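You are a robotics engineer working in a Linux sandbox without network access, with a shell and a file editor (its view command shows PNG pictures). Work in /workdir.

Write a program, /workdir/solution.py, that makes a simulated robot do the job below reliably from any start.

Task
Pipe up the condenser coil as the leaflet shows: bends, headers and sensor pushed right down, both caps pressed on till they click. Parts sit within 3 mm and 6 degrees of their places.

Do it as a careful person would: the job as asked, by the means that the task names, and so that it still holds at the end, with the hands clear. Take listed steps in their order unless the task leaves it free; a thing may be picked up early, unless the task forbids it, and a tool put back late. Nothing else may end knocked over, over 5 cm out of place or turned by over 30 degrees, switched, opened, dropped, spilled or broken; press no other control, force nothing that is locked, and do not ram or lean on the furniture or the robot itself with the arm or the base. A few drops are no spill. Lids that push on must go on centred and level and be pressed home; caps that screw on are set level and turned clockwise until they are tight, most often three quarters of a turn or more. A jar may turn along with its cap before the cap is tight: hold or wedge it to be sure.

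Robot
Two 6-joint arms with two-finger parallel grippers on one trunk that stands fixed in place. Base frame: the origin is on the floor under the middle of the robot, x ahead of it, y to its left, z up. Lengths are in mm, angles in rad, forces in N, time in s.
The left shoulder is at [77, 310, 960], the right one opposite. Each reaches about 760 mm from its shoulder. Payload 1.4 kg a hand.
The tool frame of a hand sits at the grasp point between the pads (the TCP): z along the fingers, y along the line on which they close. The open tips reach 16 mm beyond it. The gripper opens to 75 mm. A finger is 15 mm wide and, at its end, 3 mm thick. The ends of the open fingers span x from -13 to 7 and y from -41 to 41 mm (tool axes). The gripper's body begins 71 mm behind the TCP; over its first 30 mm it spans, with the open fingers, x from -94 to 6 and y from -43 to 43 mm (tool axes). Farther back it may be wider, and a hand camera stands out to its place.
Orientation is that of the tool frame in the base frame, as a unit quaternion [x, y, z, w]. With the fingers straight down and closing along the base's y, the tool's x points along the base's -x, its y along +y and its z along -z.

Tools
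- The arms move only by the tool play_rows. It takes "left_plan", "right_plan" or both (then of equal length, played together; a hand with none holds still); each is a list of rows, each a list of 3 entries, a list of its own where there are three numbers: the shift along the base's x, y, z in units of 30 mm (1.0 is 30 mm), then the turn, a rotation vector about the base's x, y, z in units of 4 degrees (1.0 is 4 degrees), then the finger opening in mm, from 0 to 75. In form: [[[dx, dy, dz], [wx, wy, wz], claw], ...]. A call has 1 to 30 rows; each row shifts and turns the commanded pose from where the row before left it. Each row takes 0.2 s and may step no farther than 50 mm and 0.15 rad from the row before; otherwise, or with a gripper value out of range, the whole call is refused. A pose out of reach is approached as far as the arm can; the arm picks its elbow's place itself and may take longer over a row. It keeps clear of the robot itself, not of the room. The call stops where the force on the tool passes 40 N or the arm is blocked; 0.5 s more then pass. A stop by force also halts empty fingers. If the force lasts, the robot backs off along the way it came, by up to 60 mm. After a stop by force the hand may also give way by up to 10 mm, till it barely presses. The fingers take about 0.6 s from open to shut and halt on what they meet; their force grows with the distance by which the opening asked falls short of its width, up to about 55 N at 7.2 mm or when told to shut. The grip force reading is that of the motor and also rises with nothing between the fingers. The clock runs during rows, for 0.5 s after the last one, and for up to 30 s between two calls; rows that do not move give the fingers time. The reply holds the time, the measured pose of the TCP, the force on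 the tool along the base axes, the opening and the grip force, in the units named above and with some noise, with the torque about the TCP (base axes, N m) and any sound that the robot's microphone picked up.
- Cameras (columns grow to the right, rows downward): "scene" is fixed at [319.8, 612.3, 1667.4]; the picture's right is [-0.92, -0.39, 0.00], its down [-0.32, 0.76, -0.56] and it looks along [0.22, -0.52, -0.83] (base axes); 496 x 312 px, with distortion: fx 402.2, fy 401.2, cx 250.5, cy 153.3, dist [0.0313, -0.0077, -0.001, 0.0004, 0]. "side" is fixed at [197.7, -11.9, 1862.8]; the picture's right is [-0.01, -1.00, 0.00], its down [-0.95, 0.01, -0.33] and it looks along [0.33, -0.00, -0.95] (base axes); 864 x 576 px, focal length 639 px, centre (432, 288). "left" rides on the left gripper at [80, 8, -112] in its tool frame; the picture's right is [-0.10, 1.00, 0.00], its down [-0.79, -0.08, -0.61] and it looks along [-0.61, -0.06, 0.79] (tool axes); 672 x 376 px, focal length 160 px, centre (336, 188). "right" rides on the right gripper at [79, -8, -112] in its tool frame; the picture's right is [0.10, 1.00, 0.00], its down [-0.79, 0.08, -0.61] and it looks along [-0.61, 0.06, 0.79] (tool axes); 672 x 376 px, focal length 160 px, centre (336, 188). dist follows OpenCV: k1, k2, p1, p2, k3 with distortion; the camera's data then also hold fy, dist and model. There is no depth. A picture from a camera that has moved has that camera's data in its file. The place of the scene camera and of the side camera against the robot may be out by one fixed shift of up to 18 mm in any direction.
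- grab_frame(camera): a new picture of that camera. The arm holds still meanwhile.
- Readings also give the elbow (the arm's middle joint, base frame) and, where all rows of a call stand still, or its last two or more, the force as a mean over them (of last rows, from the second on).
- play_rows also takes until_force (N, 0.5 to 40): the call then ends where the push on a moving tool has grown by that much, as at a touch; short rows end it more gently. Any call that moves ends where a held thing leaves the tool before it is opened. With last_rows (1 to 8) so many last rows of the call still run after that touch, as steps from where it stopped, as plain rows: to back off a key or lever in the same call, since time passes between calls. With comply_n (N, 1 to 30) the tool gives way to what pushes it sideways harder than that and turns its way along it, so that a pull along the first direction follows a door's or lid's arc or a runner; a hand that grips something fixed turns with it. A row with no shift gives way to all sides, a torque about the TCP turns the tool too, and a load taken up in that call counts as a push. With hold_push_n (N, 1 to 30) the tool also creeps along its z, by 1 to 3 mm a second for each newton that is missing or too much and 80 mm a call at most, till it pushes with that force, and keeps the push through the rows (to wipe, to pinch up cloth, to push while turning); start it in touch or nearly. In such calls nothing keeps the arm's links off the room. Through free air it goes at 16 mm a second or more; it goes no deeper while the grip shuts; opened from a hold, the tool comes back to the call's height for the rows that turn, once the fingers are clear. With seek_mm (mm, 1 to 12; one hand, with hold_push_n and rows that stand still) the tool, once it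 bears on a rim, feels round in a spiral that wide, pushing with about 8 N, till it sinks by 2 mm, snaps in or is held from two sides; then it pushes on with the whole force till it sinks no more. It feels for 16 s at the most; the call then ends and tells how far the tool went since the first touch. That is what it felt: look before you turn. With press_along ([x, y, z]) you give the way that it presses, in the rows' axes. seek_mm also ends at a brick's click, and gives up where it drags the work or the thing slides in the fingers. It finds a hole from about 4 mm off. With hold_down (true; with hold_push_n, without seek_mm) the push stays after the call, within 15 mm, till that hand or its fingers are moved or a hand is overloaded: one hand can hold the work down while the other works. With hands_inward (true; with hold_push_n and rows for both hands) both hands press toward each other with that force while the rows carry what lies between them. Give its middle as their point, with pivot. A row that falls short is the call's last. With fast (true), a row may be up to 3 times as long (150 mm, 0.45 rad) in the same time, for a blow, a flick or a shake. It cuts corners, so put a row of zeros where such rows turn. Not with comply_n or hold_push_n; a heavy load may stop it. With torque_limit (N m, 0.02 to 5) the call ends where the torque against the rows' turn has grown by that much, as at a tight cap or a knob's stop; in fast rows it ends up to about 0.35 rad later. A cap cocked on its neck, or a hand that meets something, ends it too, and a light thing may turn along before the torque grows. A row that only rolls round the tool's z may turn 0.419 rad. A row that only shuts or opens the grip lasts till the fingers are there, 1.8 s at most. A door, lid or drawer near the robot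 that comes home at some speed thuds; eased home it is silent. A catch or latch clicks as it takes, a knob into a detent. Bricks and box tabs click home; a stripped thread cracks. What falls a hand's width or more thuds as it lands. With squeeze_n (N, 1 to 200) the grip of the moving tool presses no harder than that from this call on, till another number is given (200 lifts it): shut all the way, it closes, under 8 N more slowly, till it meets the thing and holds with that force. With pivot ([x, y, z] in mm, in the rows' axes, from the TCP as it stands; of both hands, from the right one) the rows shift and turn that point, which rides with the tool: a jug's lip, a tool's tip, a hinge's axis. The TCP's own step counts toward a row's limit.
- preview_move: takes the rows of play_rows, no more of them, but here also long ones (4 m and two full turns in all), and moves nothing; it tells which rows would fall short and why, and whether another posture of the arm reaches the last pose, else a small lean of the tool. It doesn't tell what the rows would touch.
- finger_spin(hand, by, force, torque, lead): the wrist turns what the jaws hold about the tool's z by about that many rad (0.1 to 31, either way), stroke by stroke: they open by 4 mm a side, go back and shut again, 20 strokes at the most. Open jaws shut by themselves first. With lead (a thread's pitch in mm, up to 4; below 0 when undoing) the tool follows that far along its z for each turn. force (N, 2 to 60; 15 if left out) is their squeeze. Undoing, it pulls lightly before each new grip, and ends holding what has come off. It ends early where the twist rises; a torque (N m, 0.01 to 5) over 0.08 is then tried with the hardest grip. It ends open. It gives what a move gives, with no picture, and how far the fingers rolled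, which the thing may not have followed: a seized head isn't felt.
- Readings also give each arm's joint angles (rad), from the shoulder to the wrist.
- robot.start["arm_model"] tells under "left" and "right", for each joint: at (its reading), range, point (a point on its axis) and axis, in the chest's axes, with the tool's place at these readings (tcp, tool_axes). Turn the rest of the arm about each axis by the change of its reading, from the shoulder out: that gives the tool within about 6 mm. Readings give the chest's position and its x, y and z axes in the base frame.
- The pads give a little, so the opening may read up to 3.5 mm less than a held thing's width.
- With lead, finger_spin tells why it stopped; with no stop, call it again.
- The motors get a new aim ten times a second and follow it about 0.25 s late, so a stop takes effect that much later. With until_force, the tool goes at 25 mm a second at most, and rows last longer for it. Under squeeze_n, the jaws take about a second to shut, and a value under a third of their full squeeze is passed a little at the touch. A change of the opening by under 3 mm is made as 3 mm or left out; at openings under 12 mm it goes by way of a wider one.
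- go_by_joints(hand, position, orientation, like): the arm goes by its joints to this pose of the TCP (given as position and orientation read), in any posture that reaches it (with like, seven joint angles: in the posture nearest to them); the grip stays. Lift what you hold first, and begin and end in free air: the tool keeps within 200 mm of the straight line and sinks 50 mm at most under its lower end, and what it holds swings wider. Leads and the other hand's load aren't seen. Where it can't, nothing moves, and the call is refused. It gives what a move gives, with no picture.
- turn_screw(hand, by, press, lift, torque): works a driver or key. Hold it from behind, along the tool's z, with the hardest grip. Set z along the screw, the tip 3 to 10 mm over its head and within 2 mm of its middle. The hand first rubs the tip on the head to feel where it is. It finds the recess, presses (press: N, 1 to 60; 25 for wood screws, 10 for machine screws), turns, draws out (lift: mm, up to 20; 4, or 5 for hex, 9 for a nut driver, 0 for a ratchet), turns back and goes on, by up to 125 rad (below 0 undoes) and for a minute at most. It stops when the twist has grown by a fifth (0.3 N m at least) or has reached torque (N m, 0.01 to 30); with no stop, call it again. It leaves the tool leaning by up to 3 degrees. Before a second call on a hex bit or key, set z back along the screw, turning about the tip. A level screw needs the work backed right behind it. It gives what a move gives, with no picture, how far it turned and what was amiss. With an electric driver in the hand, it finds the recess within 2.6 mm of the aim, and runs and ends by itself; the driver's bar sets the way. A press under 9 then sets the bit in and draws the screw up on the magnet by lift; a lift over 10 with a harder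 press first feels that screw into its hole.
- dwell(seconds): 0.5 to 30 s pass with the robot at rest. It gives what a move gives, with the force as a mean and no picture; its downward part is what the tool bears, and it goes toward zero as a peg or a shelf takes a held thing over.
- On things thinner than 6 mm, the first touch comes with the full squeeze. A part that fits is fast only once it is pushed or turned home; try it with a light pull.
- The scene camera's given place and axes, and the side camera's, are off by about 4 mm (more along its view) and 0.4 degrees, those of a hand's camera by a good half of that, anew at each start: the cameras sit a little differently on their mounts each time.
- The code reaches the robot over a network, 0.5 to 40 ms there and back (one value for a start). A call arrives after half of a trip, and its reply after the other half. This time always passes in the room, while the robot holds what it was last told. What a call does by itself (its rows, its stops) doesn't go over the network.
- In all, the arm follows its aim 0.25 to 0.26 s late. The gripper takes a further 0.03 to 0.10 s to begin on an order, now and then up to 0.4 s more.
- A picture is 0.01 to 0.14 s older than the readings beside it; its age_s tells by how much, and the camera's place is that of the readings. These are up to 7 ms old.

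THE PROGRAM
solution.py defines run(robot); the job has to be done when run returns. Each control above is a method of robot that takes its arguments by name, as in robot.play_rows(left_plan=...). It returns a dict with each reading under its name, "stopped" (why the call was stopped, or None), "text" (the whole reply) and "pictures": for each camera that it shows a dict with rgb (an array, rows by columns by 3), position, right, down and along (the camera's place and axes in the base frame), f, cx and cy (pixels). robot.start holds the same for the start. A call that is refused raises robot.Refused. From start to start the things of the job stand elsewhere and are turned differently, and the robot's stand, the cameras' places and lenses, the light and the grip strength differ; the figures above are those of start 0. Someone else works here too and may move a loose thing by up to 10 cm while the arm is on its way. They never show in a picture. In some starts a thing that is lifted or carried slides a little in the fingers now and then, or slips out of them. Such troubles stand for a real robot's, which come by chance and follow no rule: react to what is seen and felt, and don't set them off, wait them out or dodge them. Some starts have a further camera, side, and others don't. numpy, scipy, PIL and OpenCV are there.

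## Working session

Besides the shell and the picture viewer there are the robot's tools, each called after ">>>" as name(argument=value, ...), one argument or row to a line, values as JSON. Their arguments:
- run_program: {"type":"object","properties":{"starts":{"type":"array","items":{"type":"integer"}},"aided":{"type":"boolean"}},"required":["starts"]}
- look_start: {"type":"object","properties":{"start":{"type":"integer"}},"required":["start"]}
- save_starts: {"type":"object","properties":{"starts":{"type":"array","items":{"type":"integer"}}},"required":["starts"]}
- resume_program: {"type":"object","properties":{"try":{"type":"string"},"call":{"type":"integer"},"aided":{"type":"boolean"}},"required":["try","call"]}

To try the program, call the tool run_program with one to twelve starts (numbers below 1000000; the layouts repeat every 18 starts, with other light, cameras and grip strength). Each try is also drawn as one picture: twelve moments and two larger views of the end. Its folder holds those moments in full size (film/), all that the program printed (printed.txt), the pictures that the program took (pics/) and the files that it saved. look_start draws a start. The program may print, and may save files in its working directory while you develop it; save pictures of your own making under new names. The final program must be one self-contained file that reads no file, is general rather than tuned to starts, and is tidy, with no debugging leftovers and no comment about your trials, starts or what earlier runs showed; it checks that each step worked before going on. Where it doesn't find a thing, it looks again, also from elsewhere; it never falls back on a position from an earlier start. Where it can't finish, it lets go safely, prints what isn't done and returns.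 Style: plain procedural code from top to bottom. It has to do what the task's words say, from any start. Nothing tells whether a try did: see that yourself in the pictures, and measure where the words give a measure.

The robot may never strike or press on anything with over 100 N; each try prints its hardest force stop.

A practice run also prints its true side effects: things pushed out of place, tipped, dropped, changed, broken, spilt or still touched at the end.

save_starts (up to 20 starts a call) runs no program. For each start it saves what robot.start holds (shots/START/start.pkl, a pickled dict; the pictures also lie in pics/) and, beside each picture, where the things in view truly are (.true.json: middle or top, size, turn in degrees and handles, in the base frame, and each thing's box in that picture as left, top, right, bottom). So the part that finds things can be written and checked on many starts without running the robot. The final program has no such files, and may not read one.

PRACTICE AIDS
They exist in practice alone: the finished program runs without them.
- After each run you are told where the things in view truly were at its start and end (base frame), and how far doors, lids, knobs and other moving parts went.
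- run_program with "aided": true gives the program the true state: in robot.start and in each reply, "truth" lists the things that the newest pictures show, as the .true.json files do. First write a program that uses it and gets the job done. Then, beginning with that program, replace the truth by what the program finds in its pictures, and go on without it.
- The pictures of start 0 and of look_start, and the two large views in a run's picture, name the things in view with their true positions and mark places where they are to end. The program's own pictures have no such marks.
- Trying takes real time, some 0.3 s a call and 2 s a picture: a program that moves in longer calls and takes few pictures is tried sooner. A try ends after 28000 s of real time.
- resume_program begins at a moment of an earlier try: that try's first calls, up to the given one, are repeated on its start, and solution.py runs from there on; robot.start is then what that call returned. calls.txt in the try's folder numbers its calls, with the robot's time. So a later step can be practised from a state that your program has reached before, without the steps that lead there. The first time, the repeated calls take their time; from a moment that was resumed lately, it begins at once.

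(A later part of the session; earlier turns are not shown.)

>>> run_program(
  starts=[200,201,202,203,204,205,206,207,208,209,210,211],
  aided=true,
)

```text
start 200: the program did not end by itself; ended at 58 s after 30 calls; force stops 0; side effects: none; picture: runs/027_start200/film.png
truly, at the start (base frame, mm): copper coil bend middle [467.0, 172.0, 766.0], turned 3.0 degrees; copper coil bend middle [469.0, 130.0, 766.0], turned 3.0 degrees; copper coil bend middle [471.0, 88.0, 766.0], turned 3.0 degrees; copper coil bend middle [473.0, 46.0, 766.0], turned 3.0 degrees; copper coil bend middle [475.0, 4.0, 766.0], turned 3.0 degrees; copper coil bend middle [477.0, -38.0, 766.0], turned 3.0 degrees; copper coil bend middle [479.0, -80.0, 766.0], turned 3.0 degrees; copper coil bend middle [482.0, -122.0, 766.0], turned 3.0 degrees; copper coil bend middle [484.0, -164.0, 766.0], turned 3.0 degrees; copper coil bend middle [486.0, -206.0, 766.0], turned 3.0 degrees; inlet header middle [666.0, 281.0, 793.0], turned 3.0 degrees; outlet header middle [682.0, -258.0, 793.0], turned 0.0 degrees; yellow coil sensor middle [540.0, -254.0, 767.0], turned -176.0 degrees; red header cap middle [705.0, 344.0, 749.0], turned -115.0 degrees; blue header cap middle [666.0, -418.0, 749.0], turned 157.0 degrees
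truly, at the end (base frame, mm): copper coil bend middle [467.0, 172.0, 766.0], turned 3.0 degrees; copper coil bend middle [469.0, 130.0, 766.0], turned 3.0 degrees; copper coil bend middle [471.0, 88.0, 766.0], turned 3.0 degrees; copper coil bend middle [473.0, 46.0, 766.0], turned 3.0 degrees; copper coil bend middle [475.0, 4.0, 766.0], turned 3.0 degrees; copper coil bend middle [477.0, -38.0, 766.0], turned 3.0 degrees; copper coil bend middle [479.0, -80.0, 766.0], turned 3.0 degrees; copper coil bend middle [482.0, -122.0, 766.0], turned 3.0 degrees; copper coil bend middle [484.0, -164.0, 766.0], turned 3.0 degrees; copper coil bend middle [486.0, -206.0, 766.0], turned 3.0 degrees; inlet header middle [666.0, 281.0, 793.0], turned 3.0 degrees; outlet header middle [682.0, -258.0, 793.0], turned 0.0 degrees; yellow coil sensor middle [540.0, -254.0, 767.0], turned -176.0 degrees; red header cap middle [705.0, 344.0, 749.0], turned -115.0 degrees; blue header cap middle [666.0, -418.0, 749.0], turned 157.0 degrees; sensor holder block middle [620.0, -345.0, 747.0], turned -90.0 degrees

start 201: the program did not end by itself; ended at 58 s after 30 calls; force stops 0; side effects: none; picture: runs/027_start201/film.png
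truly, at the start (base frame, mm): copper coil bend middle [482.0, 182.0, 761.0], turned 100.0 degrees; copper coil bend middle [482.0, 87.0, 766.0], turned 3.0 degrees; copper coil bend middle [485.0, 46.0, 766.0], turned 3.0 degrees; copper coil bend middle [487.0, 4.0, 766.0], turned 3.0 degrees; copper coil bend middle [490.0, -38.0, 766.0], turned 3.0 degrees; copper coil bend middle [492.0, -80.0, 766.0], turned 3.0 degrees; copper coil bend middle [495.0, -122.0, 766.0], turned 3.0 degrees; copper coil bend middle [497.0, -164.0, 766.0], turned 3.0 degrees; copper coil bend middle [500.0, -206.0, 766.0], turned 3.0 degrees; copper coil bend middle [502.0, -248.0, 766.0], turned 3.0 degrees; inlet header middle [708.0, 255.0, 793.0], turned -20.0 degrees; outlet header middle [683.0, -265.0, 793.0], turned 9.0 degrees; yellow coil sensor middle [486.0, -394.0, 767.0], turned -92.0 degrees; red header cap middle [561.0, 242.0, 749.0], turned -120.0 degrees; blue header cap middle [765.0, -412.0, 749.0], turned -10.0 degrees
truly, at the end (base frame, mm): copper coil bend middle [482.0, 182.0, 761.0], turned 100.0 degrees; copper coil bend middle [482.0, 87.0, 766.0], turned 3.0 degrees; copper coil bend middle [485.0, 46.0, 766.0], turned 3.0 degrees; copper coil bend middle [487.0, 4.0, 766.0], turned 3.0 degrees; copper coil bend middle [490.0, -38.0, 766.0], turned 3.0 degrees; copper coil bend middle [492.0, -80.0, 766.0], turned 3.0 degrees; copper coil bend middle [495.0, -122.0, 766.0], turned 3.0 degrees; copper coil bend middle [497.0, -164.0, 766.0], turned 3.0 degrees; copper coil bend middle [500.0, -206.0, 766.0], turned 3.0 degrees; copper coil bend middle [502.0, -248.0, 766.0], turned 3.0 degrees; inlet header middle [708.0, 255.0, 793.0], turned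 -20.0 degrees; outlet header middle [683.0, -265.0, 793.0], turned 9.0 degrees; yellow coil sensor middle [486.0, -394.0, 767.0], turned -92.0 degrees; red header cap middle [561.0, 242.0, 749.0], turned -120.0 degrees; blue header cap middle [765.0, -412.0, 749.0], turned -10.0 degrees; sensor holder block middle [620.0, -345.0, 747.0], turned -90.0 degrees

start 202: the program did not end by itself; ended at 58 s after 30 calls; force stops 0; side effects: none; picture: runs/027_start202/film.png
truly, at the start (base frame, mm): copper coil bend middle [501.0, 285.0, 766.0], turned 0.0 degrees; copper coil bend middle [501.0, 243.0, 766.0], turned 0.0 degrees; copper coil bend middle [501.0, 201.0, 766.0], turned 0.0 degrees; copper coil bend middle [501.0, 159.0, 766.0], turned 0.0 degrees; copper coil bend middle [501.0, 117.0, 766.0], turned 0.0 degrees; copper coil bend middle [501.0, 75.0, 766.0], turned 0.0 degrees; copper coil bend middle [501.0, 33.0, 766.0], turned 0.0 degrees; copper coil bend middle [501.0, -9.0, 766.0], turned 0.0 degrees; copper coil bend middle [501.0, -51.0, 766.0], turned 0.0 degrees; copper coil bend middle [503.0, -181.0, 761.0], turned -30.0 degrees; inlet header middle [740.0, 392.0, 793.0], turned 6.0 degrees; outlet header middle [656.0, -160.0, 793.0], turned -8.0 degrees; yellow coil sensor middle [535.0, -276.0, 767.0], turned -15.0 degrees; red header cap middle [428.0, 318.0, 749.0], turned -30.0 degrees; blue header cap middle [757.0, -277.0, 749.0], turned -136.0 degrees
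truly, at the end (base frame, mm): copper coil bend middle [501.0, 285.0, 766.0], turned 0.0 degrees; copper coil bend middle [501.0, 243.0, 766.0], turned 0.0 degrees; copper coil bend middle [501.0, 201.0, 766.0], turned 0.0 degrees; copper coil bend middle [501.0, 159.0, 766.0], turned 0.0 degrees; copper coil bend middle [501.0, 117.0, 766.0], turned 0.0 degrees; copper coil bend middle [501.0, 75.0, 766.0], turned 0.0 degrees; copper coil bend middle [501.0, 33.0, 766.0], turned 0.0 degrees; copper coil bend middle [501.0, -9.0, 766.0], turned 0.0 degrees; copper coil bend middle [501.0, -51.0, 766.0], turned 0.0 degrees; copper coil bend middle [503.0, -181.0, 761.0], turned -30.0 degrees; inlet header middle [740.0, 392.0, 793.0], turned 6.0 degrees; outlet header middle [656.0, -160.0, 793.0], turned -8.0 degrees; yellow coil sensor middle [535.0, -276.0, 767.0], turned -15.0 degrees; red header cap middle [428.0, 318.0, 749.0], turned -30.0 degrees; blue header cap middle [757.0, -277.0, 749.0], turned -136.0 degrees; sensor holder block middle [620.0, -245.0, 747.0], turned -90.0 degrees

start 203: the program did not end by itself; ended at 57 s after 30 calls; force stops 0; side effects: none; picture: runs/027_start203/film.png
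truly, at the start (base frame, mm): copper coil bend middle [471.0, 221.0, 766.0], turned 2.0 degrees; copper coil bend middle [473.0, 179.0, 766.0], turned 2.0 degrees; copper coil bend middle [475.0, 137.0, 766.0], turned 2.0 degrees; copper coil bend middle [476.0, 95.0, 766.0], turned 2.0 degrees; copper coil bend middle [478.0, 54.0, 766.0], turned 2.0 degrees; copper coil bend middle [480.0, 12.0, 766.0], turned 2.0 degrees; copper coil bend middle [482.0, -30.0, 766.0], turned 2.0 degrees; copper coil bend middle [484.0, -72.0, 766.0], turned 2.0 degrees; copper coil bend middle [485.0, -114.0, 766.0], turned 2.0 degrees; copper coil bend middle [487.0, -156.0, 766.0], turned 2.0 degrees; inlet header middle [611.0, 305.0, 793.0], turned 12.0 degrees; outlet header middle [614.0, -259.0, 793.0], turned 2.0 degrees; yellow coil sensor middle [456.0, -242.0, 767.0], turned 98.0 degrees; red header cap middle [782.0, 357.0, 749.0], turned 95.0 degrees; blue header cap middle [770.0, -311.0, 749.0], turned -45.0 degrees
truly, at the end (base frame, mm): copper coil bend middle [471.0, 221.0, 766.0], turned 2.0 degrees; copper coil bend middle [473.0, 179.0, 766.0], turned 2.0 degrees; copper coil bend middle [475.0, 137.0, 766.0], turned 2.0 degrees; copper coil bend middle [476.0, 95.0, 766.0], turned 2.0 degrees; copper coil bend middle [478.0, 54.0, 766.0], turned 2.0 degrees; copper coil bend middle [480.0, 12.0, 766.0], turned 2.0 degrees; copper coil bend middle [482.0, -30.0, 766.0], turned 2.0 degrees; copper coil bend middle [484.0, -72.0, 766.0], turned 2.0 degrees; copper coil bend middle [485.0, -114.0, 766.0], turned 2.0 degrees; copper coil bend middle [487.0, -156.0, 766.0], turned 2.0 degrees; inlet header middle [611.0, 305.0, 793.0], turned 12.0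 degrees; outlet header middle [614.0, -259.0, 793.0], turned 2.0 degrees; yellow coil sensor middle [456.0, -242.0, 767.0], turned 98.0 degrees; red header cap middle [782.0, 357.0, 749.0], turned 95.0 degrees; blue header cap middle [770.0, -311.0, 749.0], turned -45.0 degrees; sensor holder block middle [620.0, -345.0, 747.0], turned -90.0 degrees

start 204: the program ran to its end; ended at 1569 s after 522 calls; force stops 2, the hardest at 40 N; side effects: none; picture: runs/027_start204/film.png
truly, at the start (base frame, mm): copper coil bend middle [485.0, 240.0, 766.0], turned 1.0 degrees; copper coil bend middle [486.0, 198.0, 766.0], turned 1.0 degrees; copper coil bend middle [487.0, 156.0, 766.0], turned 1.0 degrees; copper coil bend middle [488.0, 114.0, 766.0], turned 1.0 degrees; copper coil bend middle [489.0, 72.0, 766.0], turned 1.0 degrees; copper coil bend middle [490.0, 30.0, 766.0], turned 1.0 degrees; copper coil bend middle [491.0, -12.0, 766.0], turned 1.0 degrees; copper coil bend middle [492.0, -54.0, 766.0], turned 1.0 degrees; copper coil bend middle [493.0, -96.0, 766.0], turned 1.0 degrees; copper coil bend middle [397.0, -116.0, 761.0], turned 67.0 degrees; inlet header middle [752.0, 279.0, 793.0], turned -6.0 degrees; outlet header middle [665.0, -255.0, 793.0], turned -1.0 degrees; yellow coil sensor middle [475.0, -292.0, 767.0], turned -11.0 degrees; red header cap middle [754.0, 376.0, 749.0], turned 63.0 degrees; blue header cap middle [671.0, -309.0, 749.0], turned -77.0 degrees; bend holder block middle [489.0, 51.0, 747.0], turned -89.0 degrees
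truly, at the end (base frame, mm): copper coil bend middle [655.0, 66.0, 862.0], turned 90.0 degrees; copper coil bend middle [622.0, 85.0, 862.0], turned 90.0 degrees; copper coil bend middle [638.0, 134.0, 862.0], turned -30.0 degrees; copper coil bend middle [638.0, -19.0, 862.0], turned -30.0 degrees; copper coil bend middle [672.0, -133.0, 862.0], turned 29.0 degrees; copper coil bend middle [672.0, 19.0, 862.0], turned 30.0 degrees; copper coil bend middle [622.0, -67.0, 862.0], turned -91.0 degrees; copper coil bend middle [655.0, -86.0, 862.0], turned -90.0 degrees; copper coil bend middle [688.0, -67.0, 862.0], turned -90.0 degrees; copper coil bend middle [688.0, 86.0, 862.0], turned 90.0 degrees; inlet header middle [688.0, 67.0, 889.0], turned -90.0 degrees; outlet header middle [622.0, -48.0, 889.0], turned 90.0 degrees; yellow coil sensor middle [685.0, -167.0, 862.0], turned 20.0 degrees; red header cap middle [688.0, 67.0, 931.0], turned 49.0 degrees; blue header cap middle [622.0, -48.0, 931.0], turned -57.0 degrees; sensor holder block middle [620.0, -345.0, 747.0], turned -90.0 degrees
inlet header: the part could not be lifted 933.3 []
done 111111111111111 1569.0

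start 205: the program ran to its end; ended at 2508 s after 798 calls; force stops 0; side effects: none; picture: runs/027_start205/film.png
truly, at the start (base frame, mm): copper coil bend middle [483.0, 156.0, 766.0], turned 5.0 degrees; copper coil bend middle [487.0, 114.0, 766.0], turned 5.0 degrees; copper coil bend middle [490.0, 72.0, 766.0], turned 5.0 degrees; copper coil bend middle [494.0, 30.0, 766.0], turned 5.0 degrees; copper coil bend middle [497.0, -12.0, 766.0], turned 5.0 degrees; copper coil bend middle [501.0, -53.0, 766.0], turned 5.0 degrees; copper coil bend middle [504.0, -95.0, 766.0], turned 5.0 degrees; copper coil bend middle [507.0, -137.0, 766.0], turned 5.0 degrees; copper coil bend middle [511.0, -179.0, 766.0], turned 5.0 degrees; copper coil bend middle [514.0, -221.0, 766.0], turned 5.0 degrees; inlet header middle [599.0, 346.0, 793.0], turned 24.0 degrees; outlet header middle [742.0, -208.0, 793.0], turned -4.0 degrees; yellow coil sensor middle [555.0, -335.0, 767.0], turned 177.0 degrees; red header cap middle [780.0, 398.0, 749.0], turned -163.0 degrees; blue header cap middle [741.0, -276.0, 749.0], turned -52.0 degrees; header holder block middle [599.0, 346.0, 747.0], turned -66.0 degrees
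truly, at the end (base frame, mm): copper coil bend middle [688.0, 136.0, 862.0], turned 90.0 degrees; copper coil bend middle [742.0, -67.0, 749.0], turned 30.0 degrees; copper coil bend middle [457.0, 230.0, 746.0], turned -26.0 degrees; copper coil bend middle [494.0, 30.0, 766.0], turned 5.0 degrees; copper coil bend middle [497.0, -12.0, 766.0], turned 5.0 degrees; copper coil bend middle [501.0, -53.0, 766.0], turned 5.0 degrees; copper coil bend middle [504.0, -95.0, 766.0], turned 5.0 degrees; copper coil bend middle [507.0, -137.0, 766.0], turned 5.0 degrees; copper coil bend middle [511.0, -179.0, 766.0], turned 5.0 degrees; copper coil bend middle [514.0, -221.0, 766.0], turned 5.0 degrees; inlet header middle [688.0, 117.0, 889.0], turned -90.0 degrees; outlet header middle [622.0, 2.0, 889.0], turned 90.0 degrees; yellow coil sensor middle [685.0, -117.0, 862.0], turned -155.0 degrees; red header cap middle [688.0, 117.0, 931.0], turned -179.0 degrees; blue header cap middle [622.0, 2.0, 931.0], turned -24.0 degrees; header holder block middle [591.0, 346.0, 747.0], turned -67.0 degrees
bend: the part is not in the hand 144.8 []
bend: a move was stopped 499.1 []
bend: the arm is held up 749.9 []
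bend: the arm is held up 770.9 []
bend: the arm is held up 788.2 []
bend: the arm is held up 804.6 []
bend: the arm is held up 821.8 []
bend: the arm is held up 838.2 []
bend: the arm is held up 854.5 []
bend: the arm is held up 870.8 []
bend: the arm is held up 888.0 []
bend: the arm is held up 905.4 []
bend: the arm is held up 922.7 []
bend: the arm is held up 939.4 []
bend: the arm is held up 955.9 []
bend: the arm is held up 972.0 []
bend: the arm is held up 988.2 []
bend: the arm is held up 1004.4 []
bend: the arm is held up 1020.7 []
bend: the arm is held up 1037.2 []
bend: the arm is held up 1053.5 []
bend: the arm is held up 1070.0 []
bend: the arm is held up 1087.1 []
bend: the arm is held up 1103.3 []
bend: the arm is held up 1119.8 []
bend: the arm is held up 1137.1 []
bend: the arm is held up 1153.6 []
bend: the arm is held up 1169.9 []
bend: the arm is held up 1186.2 []
bend: the arm is held up 1202.4 []
bend: the arm is held up 1218.8 []
bend: the arm is held up 1235.3 []
bend: the arm is held up 1251.5 []
bend: the arm is held up 1267.8 []
bend: the arm is held up 1284.1 []
bend: the arm is held up 1300.3 []
bend: the arm is held up 1316.7 []
bend: the arm is held up 1333.0 []
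bend: the arm is held up 1349.6 []
bend: the arm is held up 1366.0 []
bend: the arm is held up 1382.5 []
bend: the arm is held up 1399.0 []
bend: the arm is held up 1415.7 []
bend: the arm is held up 1432.1 []
bend: the arm is held up 1448.5 []
bend: the arm is held up 1466.6 []
bend: the arm is held up 1483.0 []
bend: the arm is held up 1499.4 []
bend: the arm is held up 1515.7 []
bend: the arm is held up 1532.0 []
bend: the arm is held up 1548.1 []
bend: the arm is held up 1564.5 []
bend: the arm is held up 1581.5 []
bend: the arm is held up 1597.6 []
bend: the arm is held up 1613.8 []
bend: the arm is held up 1629.9 []
bend: the arm is held up 1646.0 []
bend: the arm is held up 1662.2 []
bend: the arm is held up 1679.3 []
bend: the arm is held up 1697.0 []
inlet header: the arm is held up 1714.0 []
inlet header: the arm is held up 1731.2 []
inlet header: the arm is held up 1748.4 []
inlet header: the arm is held up 1765.4 []
inlet header: the arm is held up 1782.6 []
done 000000000011111 2508.0

start 206: the program ran to its end; ended at 2021 s after 753 calls; force stops 0; side effects: none; picture: runs/027_start206/film.png
truly, at the start (base frame, mm): copper coil bend middle [500.0, 173.0, 766.0], turned -4.0 degrees; copper coil bend middle [497.0, 131.0, 766.0], turned -4.0 degrees; copper coil bend middle [494.0, 89.0, 766.0], turned -4.0 degrees; copper coil bend middle [492.0, 47.0, 766.0], turned -4.0 degrees; copper coil bend middle [489.0, 5.0, 766.0], turned -4.0 degrees; copper coil bend middle [486.0, -37.0, 766.0], turned -4.0 degrees; copper coil bend middle [483.0, -79.0, 766.0], turned -4.0 degrees; copper coil bend middle [481.0, -121.0, 766.0], turned -4.0 degrees; copper coil bend middle [478.0, -163.0, 766.0], turned -4.0 degrees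; copper coil bend middle [475.0, -204.0, 766.0], turned -4.0 degrees; inlet header middle [774.0, 341.0, 793.0], turned -15.0 degrees; outlet header middle [677.0, -211.0, 793.0], turned -1.0 degrees; yellow coil sensor middle [567.0, -277.0, 767.0], turned 10.0 degrees; red header cap middle [605.0, 312.0, 749.0], turned 125.0 degrees; blue header cap middle [710.0, -333.0, 749.0], turned -111.0 degrees
truly, at the end (base frame, mm): copper coil bend middle [688.0, 136.0, 862.0], turned 90.0 degrees; copper coil bend middle [655.0, 117.0, 862.0], turned 89.0 degrees; copper coil bend middle [622.0, 136.0, 862.0], turned 89.0 degrees; copper coil bend middle [638.0, 184.0, 862.0], turned -30.0 degrees; copper coil bend middle [672.0, 69.0, 862.0], turned 29.0 degrees; copper coil bend middle [638.0, 31.0, 862.0], turned -30.0 degrees; copper coil bend middle [543.0, -76.0, 746.0], turned 86.0 degrees; copper coil bend middle [622.0, -17.0, 862.0], turned -90.0 degrees; copper coil bend middle [655.0, -36.0, 862.0], turned -90.0 degrees; copper coil bend middle [688.0, -17.0, 862.0], turned -90.0 degrees; inlet header middle [818.0, 376.0, 793.0], turned -37.0 degrees; outlet header middle [622.0, 2.0, 889.0], turned 90.0 degrees; yellow coil sensor middle [685.0, -117.0, 862.0], turned 43.0 degrees; red header cap middle [605.0, 312.0, 749.0], turned 125.0 degrees; blue header cap middle [622.0, 2.0, 931.0], turned -80.0 degrees; sensor holder block middle [620.0, -295.0, 747.0], turned -90.0 degrees
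bend: a move was stopped 567.2 []
bend: the part is out of reach 875.1 []
bend: the part is out of reach 931.5 []
bend: the part is out of reach 996.8 []
bend: the part is out of reach 1064.2 []
bend: the part is out of reach 1127.4 []
bend: the part is out of reach 1193.8 []
inlet header: the part could not be lifted 1287.6 []
inlet header: the part is not where it was 1376.1 []
inlet header: the grip missed 1465.5 []
inlet header: the part is out of reach 1521.5 []
inlet header: the part is out of reach 1587.9 []
inlet header: the part is out of reach 1654.0 []
done 111111111001011 2021.4

start 207: the program ran to its end; ended at 2143 s after 680 calls; force stops 0; side effects: none; picture: runs/027_start207/film.png
truly, at the start (base frame, mm): copper coil bend middle [477.0, 308.0, 761.0], turned 167.0 degrees; copper coil bend middle [483.0, 233.0, 766.0], turned -2.0 degrees; copper coil bend middle [482.0, 191.0, 766.0], turned -2.0 degrees; copper coil bend middle [480.0, 149.0, 766.0], turned -2.0 degrees; copper coil bend middle [479.0, 107.0, 766.0], turned -2.0 degrees; copper coil bend middle [477.0, 65.0, 766.0], turned -2.0 degrees; copper coil bend middle [476.0, 23.0, 766.0], turned -2.0 degrees; copper coil bend middle [474.0, -19.0, 766.0], turned -2.0 degrees; copper coil bend middle [473.0, -61.0, 766.0], turned -2.0 degrees; copper coil bend middle [471.0, -103.0, 766.0], turned -2.0 degrees; inlet header middle [626.0, 411.0, 793.0], turned 8.0 degrees; outlet header middle [679.0, -152.0, 793.0], turned 1.0 degrees; yellow coil sensor middle [562.0, -215.0, 767.0], turned 166.0 degrees; red header cap middle [704.0, 501.0, 749.0], turned 134.0 degrees; blue header cap middle [490.0, -324.0, 749.0], turned -6.0 degrees
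truly, at the end (base frame, mm): copper coil bend middle [639.0, 234.0, 862.0], turned 150.0 degrees; copper coil bend middle [688.0, 186.0, 862.0], turned 90.0 degrees; copper coil bend middle [537.0, 141.0, 746.0], turned 88.0 degrees; copper coil bend middle [622.0, 33.0, 862.0], turned 90.0 degrees; copper coil bend middle [688.0, 33.0, 862.0], turned 90.0 degrees; copper coil bend middle [655.0, 167.0, 862.0], turned 89.0 degrees; copper coil bend middle [622.0, 186.0, 862.0], turned 90.0 degrees; copper coil bend middle [672.0, 119.0, 862.0], turned 30.0 degrees; copper coil bend middle [638.0, 81.0, 862.0], turned -30.0 degrees; copper coil bend middle [655.0, 15.0, 862.0], turned -90.0 degrees; inlet header middle [688.0, 167.0, 889.0], turned -90.0 degrees; outlet header middle [622.0, 52.0, 889.0], turned 90.0 degrees; yellow coil sensor middle [685.0, -67.0, 862.0], turned -179.0 degrees; red header cap middle [688.0, 167.0, 931.0], turned 118.0 degrees; blue header cap middle [622.0, 52.0, 931.0], turned 23.0 degrees; header holder block middle [620.0, 410.0, 747.0], turned -83.0 degrees
bend: the grip missed 197.7 []
bend: a move was stopped 340.8 []
bend: the part is out of reach 1077.0 []
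bend: the part is out of reach 1142.0 []
bend: the part is out of reach 1216.6 []
bend: the part is out of reach 1292.2 []
bend: the part is out of reach 1373.5 []
bend: the part is out of reach 1446.5 []
done 111111111011111 2143.4

start 208: the program ran to its end; ended at 1521 s after 455 calls; force stops 0; side effects: none; picture: runs/027_start208/film.png
truly, at the start (base frame, mm): copper coil bend middle [506.0, 180.0, 766.0], turned 3.0 degrees; copper coil bend middle [508.0, 138.0, 766.0], turned 3.0 degrees; copper coil bend middle [510.0, 96.0, 766.0], turned 3.0 degrees; copper coil bend middle [512.0, 54.0, 766.0], turned 3.0 degrees; copper coil bend middle [515.0, 12.0, 766.0], turned 3.0 degrees; copper coil bend middle [517.0, -30.0, 766.0], turned 3.0 degrees; copper coil bend middle [519.0, -72.0, 766.0], turned 3.0 degrees; copper coil bend middle [521.0, -114.0, 766.0], turned 3.0 degrees; copper coil bend middle [523.0, -156.0, 766.0], turned 3.0 degrees; copper coil bend middle [525.0, -197.0, 766.0], turned 3.0 degrees; inlet header middle [655.0, 273.0, 793.0], turned -7.0 degrees; outlet header middle [718.0, -252.0, 793.0], turned 2.0 degrees; yellow coil sensor middle [458.0, -277.0, 767.0], turned 98.0 degrees; red header cap middle [516.0, 331.0, 749.0], turned 67.0 degrees; blue header cap middle [562.0, -337.0, 749.0], turned 71.0 degrees
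truly, at the end (base frame, mm): copper coil bend middle [688.0, 86.0, 862.0], turned 90.0 degrees; copper coil bend middle [655.0, 66.0, 862.0], turned 90.0 degrees; copper coil bend middle [622.0, 86.0, 862.0], turned 90.0 degrees; copper coil bend middle [639.0, -19.0, 862.0], turned -29.0 degrees; copper coil bend middle [639.0, 133.0, 862.0], turned -30.0 degrees; copper coil bend middle [672.0, 19.0, 862.0], turned 30.0 degrees; copper coil bend middle [672.0, -133.0, 862.0], turned 30.0 degrees; copper coil bend middle [622.0, -67.0, 862.0], turned -89.0 degrees; copper coil bend middle [655.0, -85.0, 862.0], turned -90.0 degrees; copper coil bend middle [688.0, -67.0, 862.0], turned -89.0 degrees; inlet header middle [688.0, 67.0, 889.0], turned -90.0 degrees; outlet header middle [622.0, -48.0, 889.0], turned 90.0 degrees; yellow coil sensor middle [685.0, -167.0, 862.0], turned 129.0 degrees; red header cap middle [688.0, 67.0, 931.0], turned 38.0 degrees; blue header cap middle [622.0, -48.0, 931.0], turned 103.0 degrees; sensor holder block middle [620.0, -345.0, 747.0], turned -90.0 degrees
done 111111111111111 1521.3

start 209: the program ran to its end; ended at 2312 s after 766 calls; force stops 0; side effects: none; picture: runs/027_start209/film.png
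truly, at the start (base frame, mm): copper coil bend middle [509.0, 306.0, 766.0], turned -7.0 degrees; copper coil bend middle [504.0, 265.0, 766.0], turned -7.0 degrees; copper coil bend middle [499.0, 223.0, 766.0], turned -7.0 degrees; copper coil bend middle [493.0, 181.0, 766.0], turned -7.0 degrees; copper coil bend middle [488.0, 140.0, 766.0], turned -7.0 degrees; copper coil bend middle [483.0, 98.0, 766.0], turned -7.0 degrees; copper coil bend middle [477.0, 56.0, 766.0], turned -7.0 degrees; copper coil bend middle [472.0, 15.0, 766.0], turned -7.0 degrees; copper coil bend middle [466.0, -27.0, 766.0], turned -7.0 degrees; copper coil bend middle [461.0, -69.0, 766.0], turned -7.0 degrees; inlet header middle [724.0, 366.0, 793.0], turned -26.0 degrees; outlet header middle [579.0, -152.0, 793.0], turned -4.0 degrees; yellow coil sensor middle [666.0, -325.0, 767.0], turned 164.0 degrees; red header cap middle [542.0, 383.0, 749.0], turned -41.0 degrees; blue header cap middle [718.0, -301.0, 749.0], turned -24.0 degrees; bend holder block middle [485.0, 119.0, 747.0], turned -97.0 degrees
truly, at the end (base frame, mm): copper coil bend middle [639.0, 233.0, 862.0], turned -29.0 degrees; copper coil bend middle [672.0, 119.0, 862.0], turned 30.0 degrees; copper coil bend middle [639.0, 81.0, 862.0], turned -30.0 degrees; copper coil bend middle [688.0, 186.0, 862.0], turned 90.0 degrees; copper coil bend middle [655.0, 14.0, 862.0], turned -90.0 degrees; copper coil bend middle [672.0, -33.0, 862.0], turned -149.0 degrees; copper coil bend middle [622.0, 33.0, 862.0], turned -90.0 degrees; copper coil bend middle [688.0, 33.0, 862.0], turned 90.0 degrees; copper coil bend middle [655.0, 167.0, 862.0], turned 90.0 degrees; copper coil bend middle [622.0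, 186.0, 862.0], turned 90.0 degrees; inlet header middle [688.0, 167.0, 889.0], turned -90.0 degrees; outlet header middle [622.0, 52.0, 889.0], turned 90.0 degrees; yellow coil sensor middle [468.0, -242.0, 748.0], turned 44.0 degrees; red header cap middle [688.0, 167.0, 931.0], turned -56.0 degrees; blue header cap middle [622.0, 52.0, 931.0], turned -71.0 degrees; bend holder block middle [485.0, 119.0, 747.0], turned -97.0 degrees
blue cap: the part does not go home 1688.4 []
sensor: the part is out of reach 1879.6 ['heard: snap']
sensor: the part is out of reach 1956.2 ['heard: snap']
sensor: the part is out of reach 2029.5 ['heard: snap']
sensor: the part is not where it was 2122.3 ['heard: snap']
sensor: the part is not where it was 2198.3 ['heard: snap']
sensor: the part is out of reach 2259.7 ['heard: snap']
done 111111111111110 2312.4

start 210: the program ran to its end; ended at 1464 s after 489 calls; force stops 0; side effects: none; picture: runs/027_start210/film.png
truly, at the start (base frame, mm): copper coil bend middle [357.0, 200.0, 761.0], turned -110.0 degrees; copper coil bend middle [475.0, 197.0, 766.0], turned 0.0 degrees; copper coil bend middle [475.0, 155.0, 766.0], turned 0.0 degrees; copper coil bend middle [475.0, 113.0, 766.0], turned 0.0 degrees; copper coil bend middle [475.0, 71.0, 766.0], turned 0.0 degrees; copper coil bend middle [475.0, 29.0, 766.0], turned 0.0 degrees; copper coil bend middle [475.0, -13.0, 766.0], turned 0.0 degrees; copper coil bend middle [475.0, -55.0, 766.0], turned 0.0 degrees; copper coil bend middle [475.0, -97.0, 766.0], turned 0.0 degrees; copper coil bend middle [475.0, -248.0, 761.0], turned -28.0 degrees; inlet header middle [644.0, 346.0, 793.0], turned -26.0 degrees; outlet header middle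 [637.0, -224.0, 793.0], turned -2.0 degrees; yellow coil sensor middle [640.0, -319.0, 767.0], turned 88.0 degrees; red header cap middle [506.0, 346.0, 749.0], turned 167.0 degrees; blue header cap middle [787.0, -323.0, 749.0], turned 49.0 degrees; bend holder block middle [475.0, 50.0, 747.0], turned -90.0 degrees
truly, at the end (base frame, mm): copper coil bend middle [638.0, 136.0, 862.0], turned -90.0 degrees; copper coil bend middle [605.0, 117.0, 862.0], turned 90.0 degrees; copper coil bend middle [572.0, 136.0, 862.0], turned 90.0 degrees; copper coil bend middle [622.0, -83.0, 862.0], turned -151.0 degrees; copper coil bend middle [622.0, 69.0, 862.0], turned 29.0 degrees; copper coil bend middle [589.0, 31.0, 862.0], turned -30.0 degrees; copper coil bend middle [589.0, 183.0, 862.0], turned -31.0 degrees; copper coil bend middle [572.0, -16.0, 862.0], turned -90.0 degrees; copper coil bend middle [605.0, -36.0, 862.0], turned -91.0 degrees; copper coil bend middle [638.0, -17.0, 862.0], turned -90.0 degrees; inlet header middle [638.0, 117.0, 889.0], turned -90.0 degrees; outlet header middle [572.0, 2.0, 889.0], turned 90.0 degrees; yellow coil sensor middle [635.0, -117.0, 862.0], turned 146.0 degrees; red header cap middle [638.0, 117.0, 931.0], turned 133.0 degrees; blue header cap middle [572.0, 2.0, 931.0], turned 38.0 degrees; sensor holder block middle [570.0, -295.0, 747.0], turned -90.0 degrees
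done 111111111111111 1464.5

start 211: the program ran to its end; ended at 3541 s after 1198 calls; force stops 0; side effects: none; picture: runs/027_start211/film.png
truly, at the start (base frame, mm): copper coil bend middle [493.0, 142.0, 766.0], turned -4.0 degrees; copper coil bend middle [490.0, 100.0, 766.0], turned -4.0 degrees; copper coil bend middle [487.0, 58.0, 766.0], turned -4.0 degrees; copper coil bend middle [483.0, 16.0, 766.0], turned -4.0 degrees; copper coil bend middle [480.0, -26.0, 766.0], turned -4.0 degrees; copper coil bend middle [477.0, -68.0, 766.0], turned -4.0 degrees; copper coil bend middle [473.0, -110.0, 766.0], turned -4.0 degrees; copper coil bend middle [470.0, -151.0, 766.0], turned -4.0 degrees; copper coil bend middle [467.0, -193.0, 766.0], turned -4.0 degrees; copper coil bend middle [565.0, -234.0, 761.0], turned -78.0 degrees; inlet header middle [654.0, 249.0, 793.0], turned -15.0 degrees; outlet header middle [656.0, -303.0, 793.0], turned 0.0 degrees; yellow coil sensor middle [560.0, -363.0, 767.0], turned 70.0 degrees; red header cap middle [577.0, 352.0, 749.0], turned 148.0 degrees; blue header cap middle [725.0, -440.0, 749.0], turned 108.0 degrees; bend holder block middle [478.0, -47.0, 747.0], turned -94.0 degrees
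truly, at the end (base frame, mm): copper coil bend middle [649.0, 39.0, 841.0], turned 94.0 degrees; copper coil bend middle [441.0, 211.0, 746.0], turned 29.0 degrees; copper coil bend middle [688.0, 36.0, 862.0], turned 90.0 degrees; copper coil bend middle [655.0, 17.0, 862.0], turned 90.0 degrees; copper coil bend middle [622.0, 36.0, 862.0], turned 91.0 degrees; copper coil bend middle [639.0, 83.0, 862.0], turned -30.0 degrees; copper coil bend middle [672.0, -31.0, 862.0], turned 30.0 degrees; copper coil bend middle [622.0, -117.0, 862.0], turned -89.0 degrees; copper coil bend middle [655.0, -135.0, 862.0], turned -90.0 degrees; copper coil bend middle [688.0, -116.0, 862.0], turned -90.0 degrees; inlet header middle [688.0, 17.0, 889.0], turned -90.0 degrees; outlet header middle [622.0, -98.0, 889.0], turned 90.0 degrees; yellow coil sensor middle [685.0, -217.0, 862.0], turned 102.0 degrees; red header cap middle [688.0, 17.0, 931.0], turned 117.0 degrees; blue header cap middle [622.0, -98.0, 931.0], turned 93.0 degrees; sensor holder block middle [620.0, -395.0, 747.0], turned -90.0 degrees
bend: the part is not in the hand 126.3 []
bend: the arm is held up 415.2 []
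bend: the part is out of reach 1327.6 []
bend: the part is out of reach 1442.6 []
bend: the part is out of reach 1572.8 []
bend: the part is out of reach 1696.1 []
bend: the part is out of reach 1813.3 []
bend: the part is out of reach 1937.4 []
bend: the part is out of reach 2077.7 []
bend: the part is out of reach 2213.2 []
bend: the part is out of reach 2338.4 []
bend: the part is out of reach 2456.2 []
bend: the part is out of reach 2578.6 []
bend: the part is out of reach 2702.6 []
done 111111110011111 3540.6
```

```bash
cd /workdir/runs; ls | tail -14; for s in 200 203; do ls -la 027_start$s; cat 027_start$s/printed.txt | tail -20; tail -5 027_start$s/calls.txt | cut -c1-200; cat 027_start$s/notes.txt; done; free -m; df -h /workdir /tmp
```

```text
026_start128
026_start139
027_start200
027_start201
027_start202
027_start203
027_start204
027_start205
027_start206
027_start207
027_start208
027_start209
027_start210
027_start211
total 1368
drwxr-xr-x  4 agent agent    4096 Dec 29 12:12 .
drwxr-xr-x 65 agent agent    4096 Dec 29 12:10 ..
-rw-r--r--  1 agent agent     603 Jan  1  1970 calls.txt
drwxr-xr-x  2 agent agent    4096 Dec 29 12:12 film
-rw-r--r--  1 agent agent 1302607 Jan  1  1970 film.png
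drwxr-xr-x  2 agent agent    4096 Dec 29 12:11 pics
-rw-r--r--  1 agent agent       0 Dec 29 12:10 printed.txt
-rw-r--r--  1 agent agent   72713 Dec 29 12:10 solution.py
26 55.5 s play_rows
27 55.5 s grab_frame
28 57.4 s play_rows
29 57.4 s grab_frame
30 57.6 s grab_frame
total 1400
drwxr-xr-x  4 agent agent    4096 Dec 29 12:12 .
drwxr-xr-x 65 agent agent    4096 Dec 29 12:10 ..
-rw-r--r--  1 agent agent     603 Jan  1  1970 calls.txt
drwxr-xr-x  2 agent agent    4096 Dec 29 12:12 film
-rw-r--r--  1 agent agent 1336582 Jan  1  1970 film.png
drwxr-xr-x  2 agent agent    4096 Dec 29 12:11 pics
-rw-r--r--  1 agent agent       0 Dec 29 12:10 printed.txt
-rw-r--r--  1 agent agent   72713 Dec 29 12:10 solution.py
26 55.1 s play_rows
27 55.1 s grab_frame
28 57.0 s play_rows
29 57.0 s grab_frame
30 57.1 s grab_frame
               total        used        free      shared  buff/cache   available
Mem:            3984         353        3611          13         252        3631
Swap:              0           0           0
Filesystem      Size  Used Avail Use% Mounted on
/dev/vda        252G  5.4G   76G   7% /
/dev/vda        252G  5.4G   76G   7% /cat: 027_start200/notes.txt: No such file or directory
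cat: 027_start203/notes.txt: No such file or directory
```

```bash
cd /workdir/runs; for s in 205 211; do echo "=== $s"; awk 'NR<=400' 027_start$s/notes.txt | grep -v settle | grep -n -B14 -A2 "^bend:" | cut -c1-170 | head -75; done
```

```text
=== 205
3-    found 0.86 136 [ 1.1   2.28  0.06 -0.   -0.    0.07]
4-    found 0.8 97 [-0.01 -0.24 -0.82  0.03 -0.01 -0.06] [18.79  1.32 16.08]
5-    found 0.73 90 [-0.72 -0.83 -0.51  0.01  0.02 -0.03] [ 0.37 -0.8   1.79]
6-    grip 48.6 50.8
7-    held True [-0.05 -0.03 -0.05] 0.94 199 [ 0.4  -0.95 -0.24  1.01 -0.3   0.91] 48.6
8-    aim [-1.78  0.42]
9-    held True [-0.13 -0.3   0.  ] 0.89 186 [ 0.39 -0.94 -0.2   1.21 -0.29  0.75] 48.6
10-    hover [-1.67  0.47  4.33] [ 0.95 -0.32] 1.84
11-    held True [ 0.06  0.04 -0.07] 0.88 174 [ 0.36 -0.74 -0.29  0.79 -0.22  0.76] 48.6
12-    hover [-1.15  0.23 -0.93] [-0.17  0.02] 1.21
13-    sunk [-0.74 -0.02 10.01] [-0.63  0.08]
14-    sunk [ 1.54  0.03 10.79] [-1.2   0.17]
15-    STOP stopped in row 22 (left hand): the held thing left the tool; the commanded pose is now the measured one
16-    wiggled [-4.7   0.16 19.76] [ 0.82 -0.73]
17:bend: the part is not in the hand 144.8 []
18-    survey [('bend', 1)] inl 0.62 0.86 0 out 0.57 0.87 0 ben 0.60 0.82 0 ben 0.59 0.86 0 ben 0.59 0.83 0 ben 0.58 0.82 0 ben 0.58 0.83 0 ben 0.58 0.86 0 ben 0.58 0.88 
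19-PLAN 257s  bend left 92 [496. 107. 746.] tilt 56 cant 0 50.8 margin [34. 51.] gap [4. 2.]
--
49-    slid 0.38 80 False [ 3.96 -1.13 -5.76] [-3.94  1.89 -0.4 ]
50-    aim [0.28 0.26]
51-    held True [-0.22 -0.37 -0.24] 0.13 25 [ 0.87 -0.36 -0.25  0.28  0.69  0.4 ] 46.2
52-    slid 0.38 72 False [ 0.21 -0.34 -6.56] [-0.12 -0.21  0.09]
53-    slid 0.38 80 False [ 5.02 -0.78 -5.39] [-4.91  1.97  1.21]
54-    hover [-4.83  1.27  4.3 ] [1.16 0.01] 5.0
55-    held True [-0.56 -0.03 -0.23] 0.14 27 [-1.04 -0.32 -0.66  0.26 -0.26  0.04] 46.2
56-    slid 0.51 93 False [-0.06 -0.97 -6.59] [ 0.04  0.59 -0.3 ]
57-    slid 0.49 89 False [ 0.03 -1.1  -6.53] [ 0.39  1.37 -0.96]
58-    hover [ 0.66 -0.25  1.46] [-0.29 -1.02] 0.74
59-    sunk [ 6.79 -0.25 19.48] [-2.01  0.24]
60-    sunk [ 9.06 -0.69 18.8 ] [-2.63  0.37]
61-    wiggled [ 4.83  1.55 17.52] [-1.68  1.45]
62-    STOP stopped in row 1 (left hand): the held thing left the tool; the commanded pose is now the measured one
63:bend: a move was stopped 499.1 []
64-    survey [('bend', 1)] inl 0.61 0.79 0 out 0.57 0.87 0 ben 0.60 0.87 0 ben 0.60 0.84 0 ben 0.59 0.84 0 ben 0.58 0.84 0 ben 0.57 0.82 0 ben 0.57 0.89 0 ben 0.57 0.86 
65-PLAN 595s  bend left 96 [499.  65. 746.] tilt 50 cant 0 50.8 margin [42. 28.] gap [4. 2.]
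--
80-    held True [-2.18  2.32  1.51] 0.65 138 [ 0.37 -0.12  0.17 -0.05  0.23 -0.12] 49.3
81-    slid 0.65 142 False [0.11 0.37 0.19] [-0.03  0.28 -0.1 ]
82-    hover [10.46  4.99  3.26] [-2.25  0.2 ] 11.94
83-    held True [-2.35  2.53  1.2 ] 0.21 48 [ 0.03 -0.41 -2.65  0.53  0.02  0.03] 49.3
84-    slid 0.29 68 False [ 0.13  0.02 -5.03] [-0.31 -0.13  0.18]
85-    slid 0.34 80 False [ 2.89  0.51 -4.93] [-5.15 -1.62  0.46]
86-    hover [ 0.18 -0.28  8.38] [ 0.08 -0.85] 0.45
87-    sunk [ 0.34 -0.21 26.72] [-1.28 -0.8 ]
88-    sunk [ 3.87 -0.21 23.28] [-2.22 -0.58]
89-    wiggled [ 1.75  4.5  23.69] [-1.42  0.73]
90-    held True [-1.63  2.69  0.44] 0.14 26 [ 0.84 -0.3   0.09  0.33  0.94  0.4 ] 49.3
91-    slid 0.23 40 False [ 0.08  0.7  -9.88] [-0.    0.49 -0.13]
92-    slid 0.26 44 False [ -0.03   1.62 -10.05] [-0.29 -2.14  0.41]
93-    aim [0.21 0.26]
94:bend: the arm is held up 749.9 []
95-    held False [0. 0. 0.] 0.04 9 [ 0.5  -0.03  0.07  0.01  0.36  0.02] 49.3
96-    slid 0.15 34 False [ -0.03   0.1  -13.9 ] [-0.24  0.04 -0.05]
97-    slid 0.15 36 False [ -0.43   1.24 -13.75] [ 0.25  0.65 -0.3 ]
98:bend: the arm is held up 770.9 []
99-    held False [0. 0. 0.] 0.07 14 [ 1.08 -0.22 -0.12  0.24  1.17  0.24] 49.3
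100-    slid 0.1 23 False [ 0.32 -0.05 -3.8 ] [0.07 0.39 0.02]
101-    slid 0.11 23 False [ 1.63 -1.52  6.27] [-1.09 -2.81  2.6 ]
102:bend: the arm is held up 788.2 []
103-    held False [0. 0. 0.] 0.07 15 [ 0.97 -0.2  -0.14  0.23  1.1   0.2 ] 49.3
104-    slid 0.1 23 False [ 0.07 -0.12 -4.75] [0.25 0.4  0.1 ]
105-    slid 0.09 19 False [ 1.37 -1.84  6.31] [-1.23 -1.99  3.04]
106:bend: the arm is held up 804.6 []
107-    held False [0. 0. 0.] 0.05 10 [ 1.08 -0.29 -0.16  0.33  1.11  0.33] 49.3
108-    slid 0.06 14 False [ 0.47 -0.18 -5.47] [0.28 0.69 0.18]
109-    slid 0.08 17 False [ 1.57 -1.77  6.76] [-0.8  -2.36  3.13]
110:bend: the arm is held up 821.8 []
111-    held False [0. 0. 0.] 0.08 17 [ 1.22 -0.29 -0.29  0.36  1.24  0.39] 49.1
112-    slid 0.09 22 False [ 0.07 -0.1  -5.68] [0.22 0.23 0.07]
113-    slid 0.09 22 False [ 0.39 -0.63 -5.87] [ 0.14 -0.45  0.53]
114:bend: the arm is held up 838.2 []
115-    held False [0. 0. 0.] 0.1 20 [ 1.18 -0.29 -0.23  0.34  1.21  0.35] 49.1
116-    slid 0.1 23 False [ 0.32 -0.1  -4.24] [0.13 0.42 0.08]
117-    slid 0.11 23 False [ 1.71 -1.77  6.01] [-0.73 -2.96  2.75]
118:bend: the arm is held up 854.5 []
=== 211
3-    found 0.94 136 [-1.1  -2.6  -0.74  0.   -0.   -0.01]
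4-    found 0.86 97 [-0.08  0.84 -0.43 -0.01  0.01 -0.  ] [19.53  1.6  13.39]
5-    found 0.86 90 [ 0.05  0.39 -0.84 -0.02  0.   -0.05] [0.87 0.59 2.38]
6-    grip 48.5 50.8
7-    held True [ 0.   -1.06 -0.38] 0.96 195 [-0.71  0.13  0.21  0.24 -0.03  0.15] 48.5
8-    aim [-1.41  0.55]
9-    held True [-0.28  0.74  0.32] 0.95 195 [-0.68  0.19  0.17 -0.13  0.07  0.22] 48.5
10-    hover [-0.86  3.45  4.35] [ 1.07 -0.8 ] 3.57
11-    held True [-0.11  0.98  0.41] 0.95 200 [-0.64  0.2   0.19 -0.2  -0.2   0.32] 48.5
12-    hover [-1.09  0.19 -1.71] [ 0.39 -0.07] 1.18
13-    sunk [ 4.46 -0.48 12.14] [-1.7   0.51]
14-    sunk [ 2.1   1.31 10.78] [-1.22  0.25]
15-    wiggled [-2.35  1.37  2.96] [0.1  0.02]
16-    STOP stopped in row 10 (left hand): the held thing left the tool; the commanded pose is now the measured one
17:bend: the part is not in the hand 126.3 []
18-    survey [('bend', 1)] inl 0.60 0.84 0 out 0.58 0.78 0 ben 0.65 0.90 0 ben 0.62 0.81 0 ben 0.60 0.79 0 ben 0.60 0.75 0 ben 0.58 0.84 0 ben 0.58 0.81 0 ben 0.57 0.79 
19-PLAN 259s  bend left 107 [501. 105. 747.] tilt 56 cant 0 50.8 margin [32. 24.] gap [4. 4.]
--
27-    hover [ 4.47 -0.95 19.88] [-1.61  0.52] 4.7
28-    held True [-1.26  2.77  1.03] 0.68 151 [ 0.8   0.22  0.3  -0.61  0.4  -0.1 ] 48.8
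29-    slid 0.69 152 False [-0.23  0.8   0.3 ] [-0.62  0.37 -0.04]
30-    hover [9.38 7.17 2.39] [-1.36  0.4 ] 12.1
31-    held True [-1.09  2.92  1.08] 0.61 133 [ 0.68 -0.09  0.31 -0.39  0.14  0.17] 48.8
32-    slid 0.62 135 False [0.11 0.68 0.32] [-0.37  0.16  0.19]
33-    hover [8.21 4.05 1.01] [-1.36  0.22] 9.51
34-    held True [-1.6   2.93  0.65] 0.61 134 [ 0.35 -0.06 -0.11 -0.1   0.91 -0.07] 48.8
35-    slid 0.62 136 False [ 0.02  0.31 -0.12] [-0.14  1.04 -0.07]
36-    hover [2.81 2.91 7.32] [-0.12  0.29] 4.14
37-    held True [ 0.37 -2.01 -0.68] 0.32 44 [ 0.32 -0.43 -2.4   0.82  0.76  0.09] 48.1
38-    slid 0.42 56 False [ 0.04  0.48 -3.92] [-0.09  0.7   0.04]
39-    slid 0.45 59 False [ 0.55  0.79 -3.92] [-0.34 -0.38  1.11]
40-    hover [-21.75 -20.89 -19.02] [ 4.94 -0.48] 30.91
41:bend: the arm is held up 415.2 []
42-    held False [0. 0. 0.] 0.2 32 [ 0.19 -0.2  -0.17  0.15  0.24  0.14] 48.1
43-    slid 0.35 59 False [ 0.38 -0.29  4.73] [0.17 0.9  0.45]
--
189-    grip 11.1 12.7
190-    held True [-0.81  0.76 -0.18] 0.83 190 [ 0.31  0.44 -0.3   0.67  1.58 -0.02] 11.1
191-    aim [-1.51 -0.67]
192-    held True [-0.2  -0.03  0.08] 0.71 153 [-0.01  0.34 -0.43  0.46 -0.31  0.07] 11.1
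193-    slid 0.74 162 False [-0.16  0.31 -0.48] [ 0.53 -0.31  0.03]
194-    hover [-1.68 -2.07  7.22] [-1.05 -0.6 ] 2.68
195-    held True [ 0.13 -0.62  0.09] 0.75 171 [-0.03  0.31 -0.27  0.15 -0.31  0.19] 11.1
196-    hover [ 0.23 -1.03 -0.51] [0.15 0.3 ] 1.1
197-    sunk [ 0.25 -0.17 11.71] [-0.63 -0.3 ]
198-    sunk [ 1.92  0.12 10.48] [-1.15 -0.66]
199-    wiggled [-1.68  1.11  3.33] [0.03 0.45]
200-    held True [-0.19  0.71 -0.2 ] 0.72 119 [-0.03  0.02 -0.39  0.05 -0.47  0.12] 11.1
201-    centred [-0.1  -0.16  0.59] [ 0.06 -0.23] 0.2
202-    seen bend 1 True 0.98 167 [-0.15  0.22  0.47] [-0.34 -0.36]
203:bend: the part is out of reach 1327.6 []
204-    survey [('bend', 1)] inl 0.60 0.89 0 out 0.59 0.77 0 ben 0.53 0.97 90 red 0.89 0.93 0 blu 0.91 0.78 0 sen 0.84 0.80 0
205:bend: the part is out of reach 1442.6 []
206-    survey [('bend', 1)] inl 0.60 0.87 0 out 0.59 0.76 0 ben 0.54 0.95 90 red 0.89 0.98 0 blu 0.91 0.76 0 sen 0.84 0.78 0
207:bend: the part is out of reach 1572.8 []
208-    survey [('bend', 1)] inl 0.60 0.88 0 out 0.59 0.76 0 ben 0.54 0.96 90 red 0.89 0.99 0 blu 0.91 0.79 0 sen 0.84 0.78 0
209:bend: the part is out of reach 1696.1 []
210-    survey [('bend', 1)] inl 0.60 0.89 0 out 0.59 0.78 0 ben 0.54 0.96 90 red 0.89 0.96 0 blu 0.91 0.79 0 sen 0.84 0.80 0
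211:bend: the part is out of reach 1813.3 []
212-    survey [('bend', 1)] inl 0.60 0.89 0 out 0.59 0.76 0 ben 0.53 0.97 90 red 0.89 0.93 0 blu 0.91 0.79 0 sen 0.84 0.78 0
213:bend: the part is out of reach 1937.4 []
214-    survey [('bend', 1)] inl 0.60 0.89 0 out 0.59 0.77 0 ben 0.55 0.96 90 red 0.89 0.95 0 blu 0.91 0.79 0 sen 0.84 0.81 0
215:bend: the part is out of reach 2077.7 []
216-    survey [('bend', 1)] inl 0.60 0.89 0 out 0.59 0.77 0 ben 0.53 0.95 90 red 0.89 0.93 0 blu 0.91 0.83 0 sen 0.84 0.77 0
217:bend: the part is out of reach 2213.2 []
218-    survey [('bend', 1)] inl 0.60 0.89 0 out 0.59 0.76 0 ben 0.55 0.96 90 red 0.89 0.95 0 blu 0.91 0.78 0 sen 0.85 0.80 0
219:bend: the part is out of reach 2338.4 []
220-    survey [('bend', 1)] inl 0.60 0.89 0 out 0.59 0.80 0 ben 0.54 0.97 90 red 0.89 0.94 0 blu 0.91 0.81 0 sen 0.85 0.75 0
221:bend: the part is out of reach 2456.2 []
222-    survey [('bend', 1)] inl 0.60 0.87 0 out 0.58 0.78 0 ben 0.54 0.96 90 red 0.89 0.96 0 blu 0.91 0.81 0 sen 0.84 0.76 0
223:bend: the part is out of reach 2578.6 []
224-    survey [('bend', 1)] inl 0.60 0.89 0 out 0.59 0.76 0 ben 0.54 0.97 90 red 0.89 0.92 0 blu 0.91 0.81 0 sen 0.84 0.77 0
225:bend: the part is out of reach 2702.6 []
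226-    survey [('bend', 1)] inl 0.60 0.87 0 out 0.58 0.76 0 ben 0.55 0.97 90 red 0.89 0.92 0 blu 0.91 0.78 0 sen 0.84 0.74 0
227-PLAN 2819s  inlet header left 112 [664. 255. 745.] tilt 60 cant 0 15.8 margin [39. 28.] gap [ 4. 12.]
```

```bash
cd /workdir; cat t14.py; sed -n 1,5p runs/027_start205/calls.txt; ls runs/027_start205/ runs/027_start205/film | head -40; ls runs/027_start205/pics | wc -l
```

```text
from lg import *
d=sys.argv[1]; t0,t1=map(float,sys.argv[2:4]); tags=sys.argv[4].split(',') if len(sys.argv)>4 else ['pre','held','free']
L=[e for e in load(d) if t0<=e['time']<=t1 and e['tag'] in tags][:15]
mont([partview(e,e['kind'],220 if 'header' in e['kind'] else 120) for e in L],min(len(L),int(sys.argv[5]) if len(sys.argv)>5 else 3),'v/a.png',['%s %.0f'%(e['tag'],e['time']) for e in L])
1 4.7 s play_rows
2 6.9 s play_rows
3 10.3 s play_rows
4 10.3 s grab_frame
5 14.8 s play_rows
runs/027_start205/:
calls.txt
film
film.png
log.pkl
notes.txt
pics
printed.txt
solution.py

runs/027_start205/film:
00_0s.png
01_58s.png
02_151s.png
03_257s.png
04_440s.png
05_630s.png
06_877s.png
07_1154s.png
08_1432s.png
09_1772s.png
10_2038s.png
11_2508s.png
482
```

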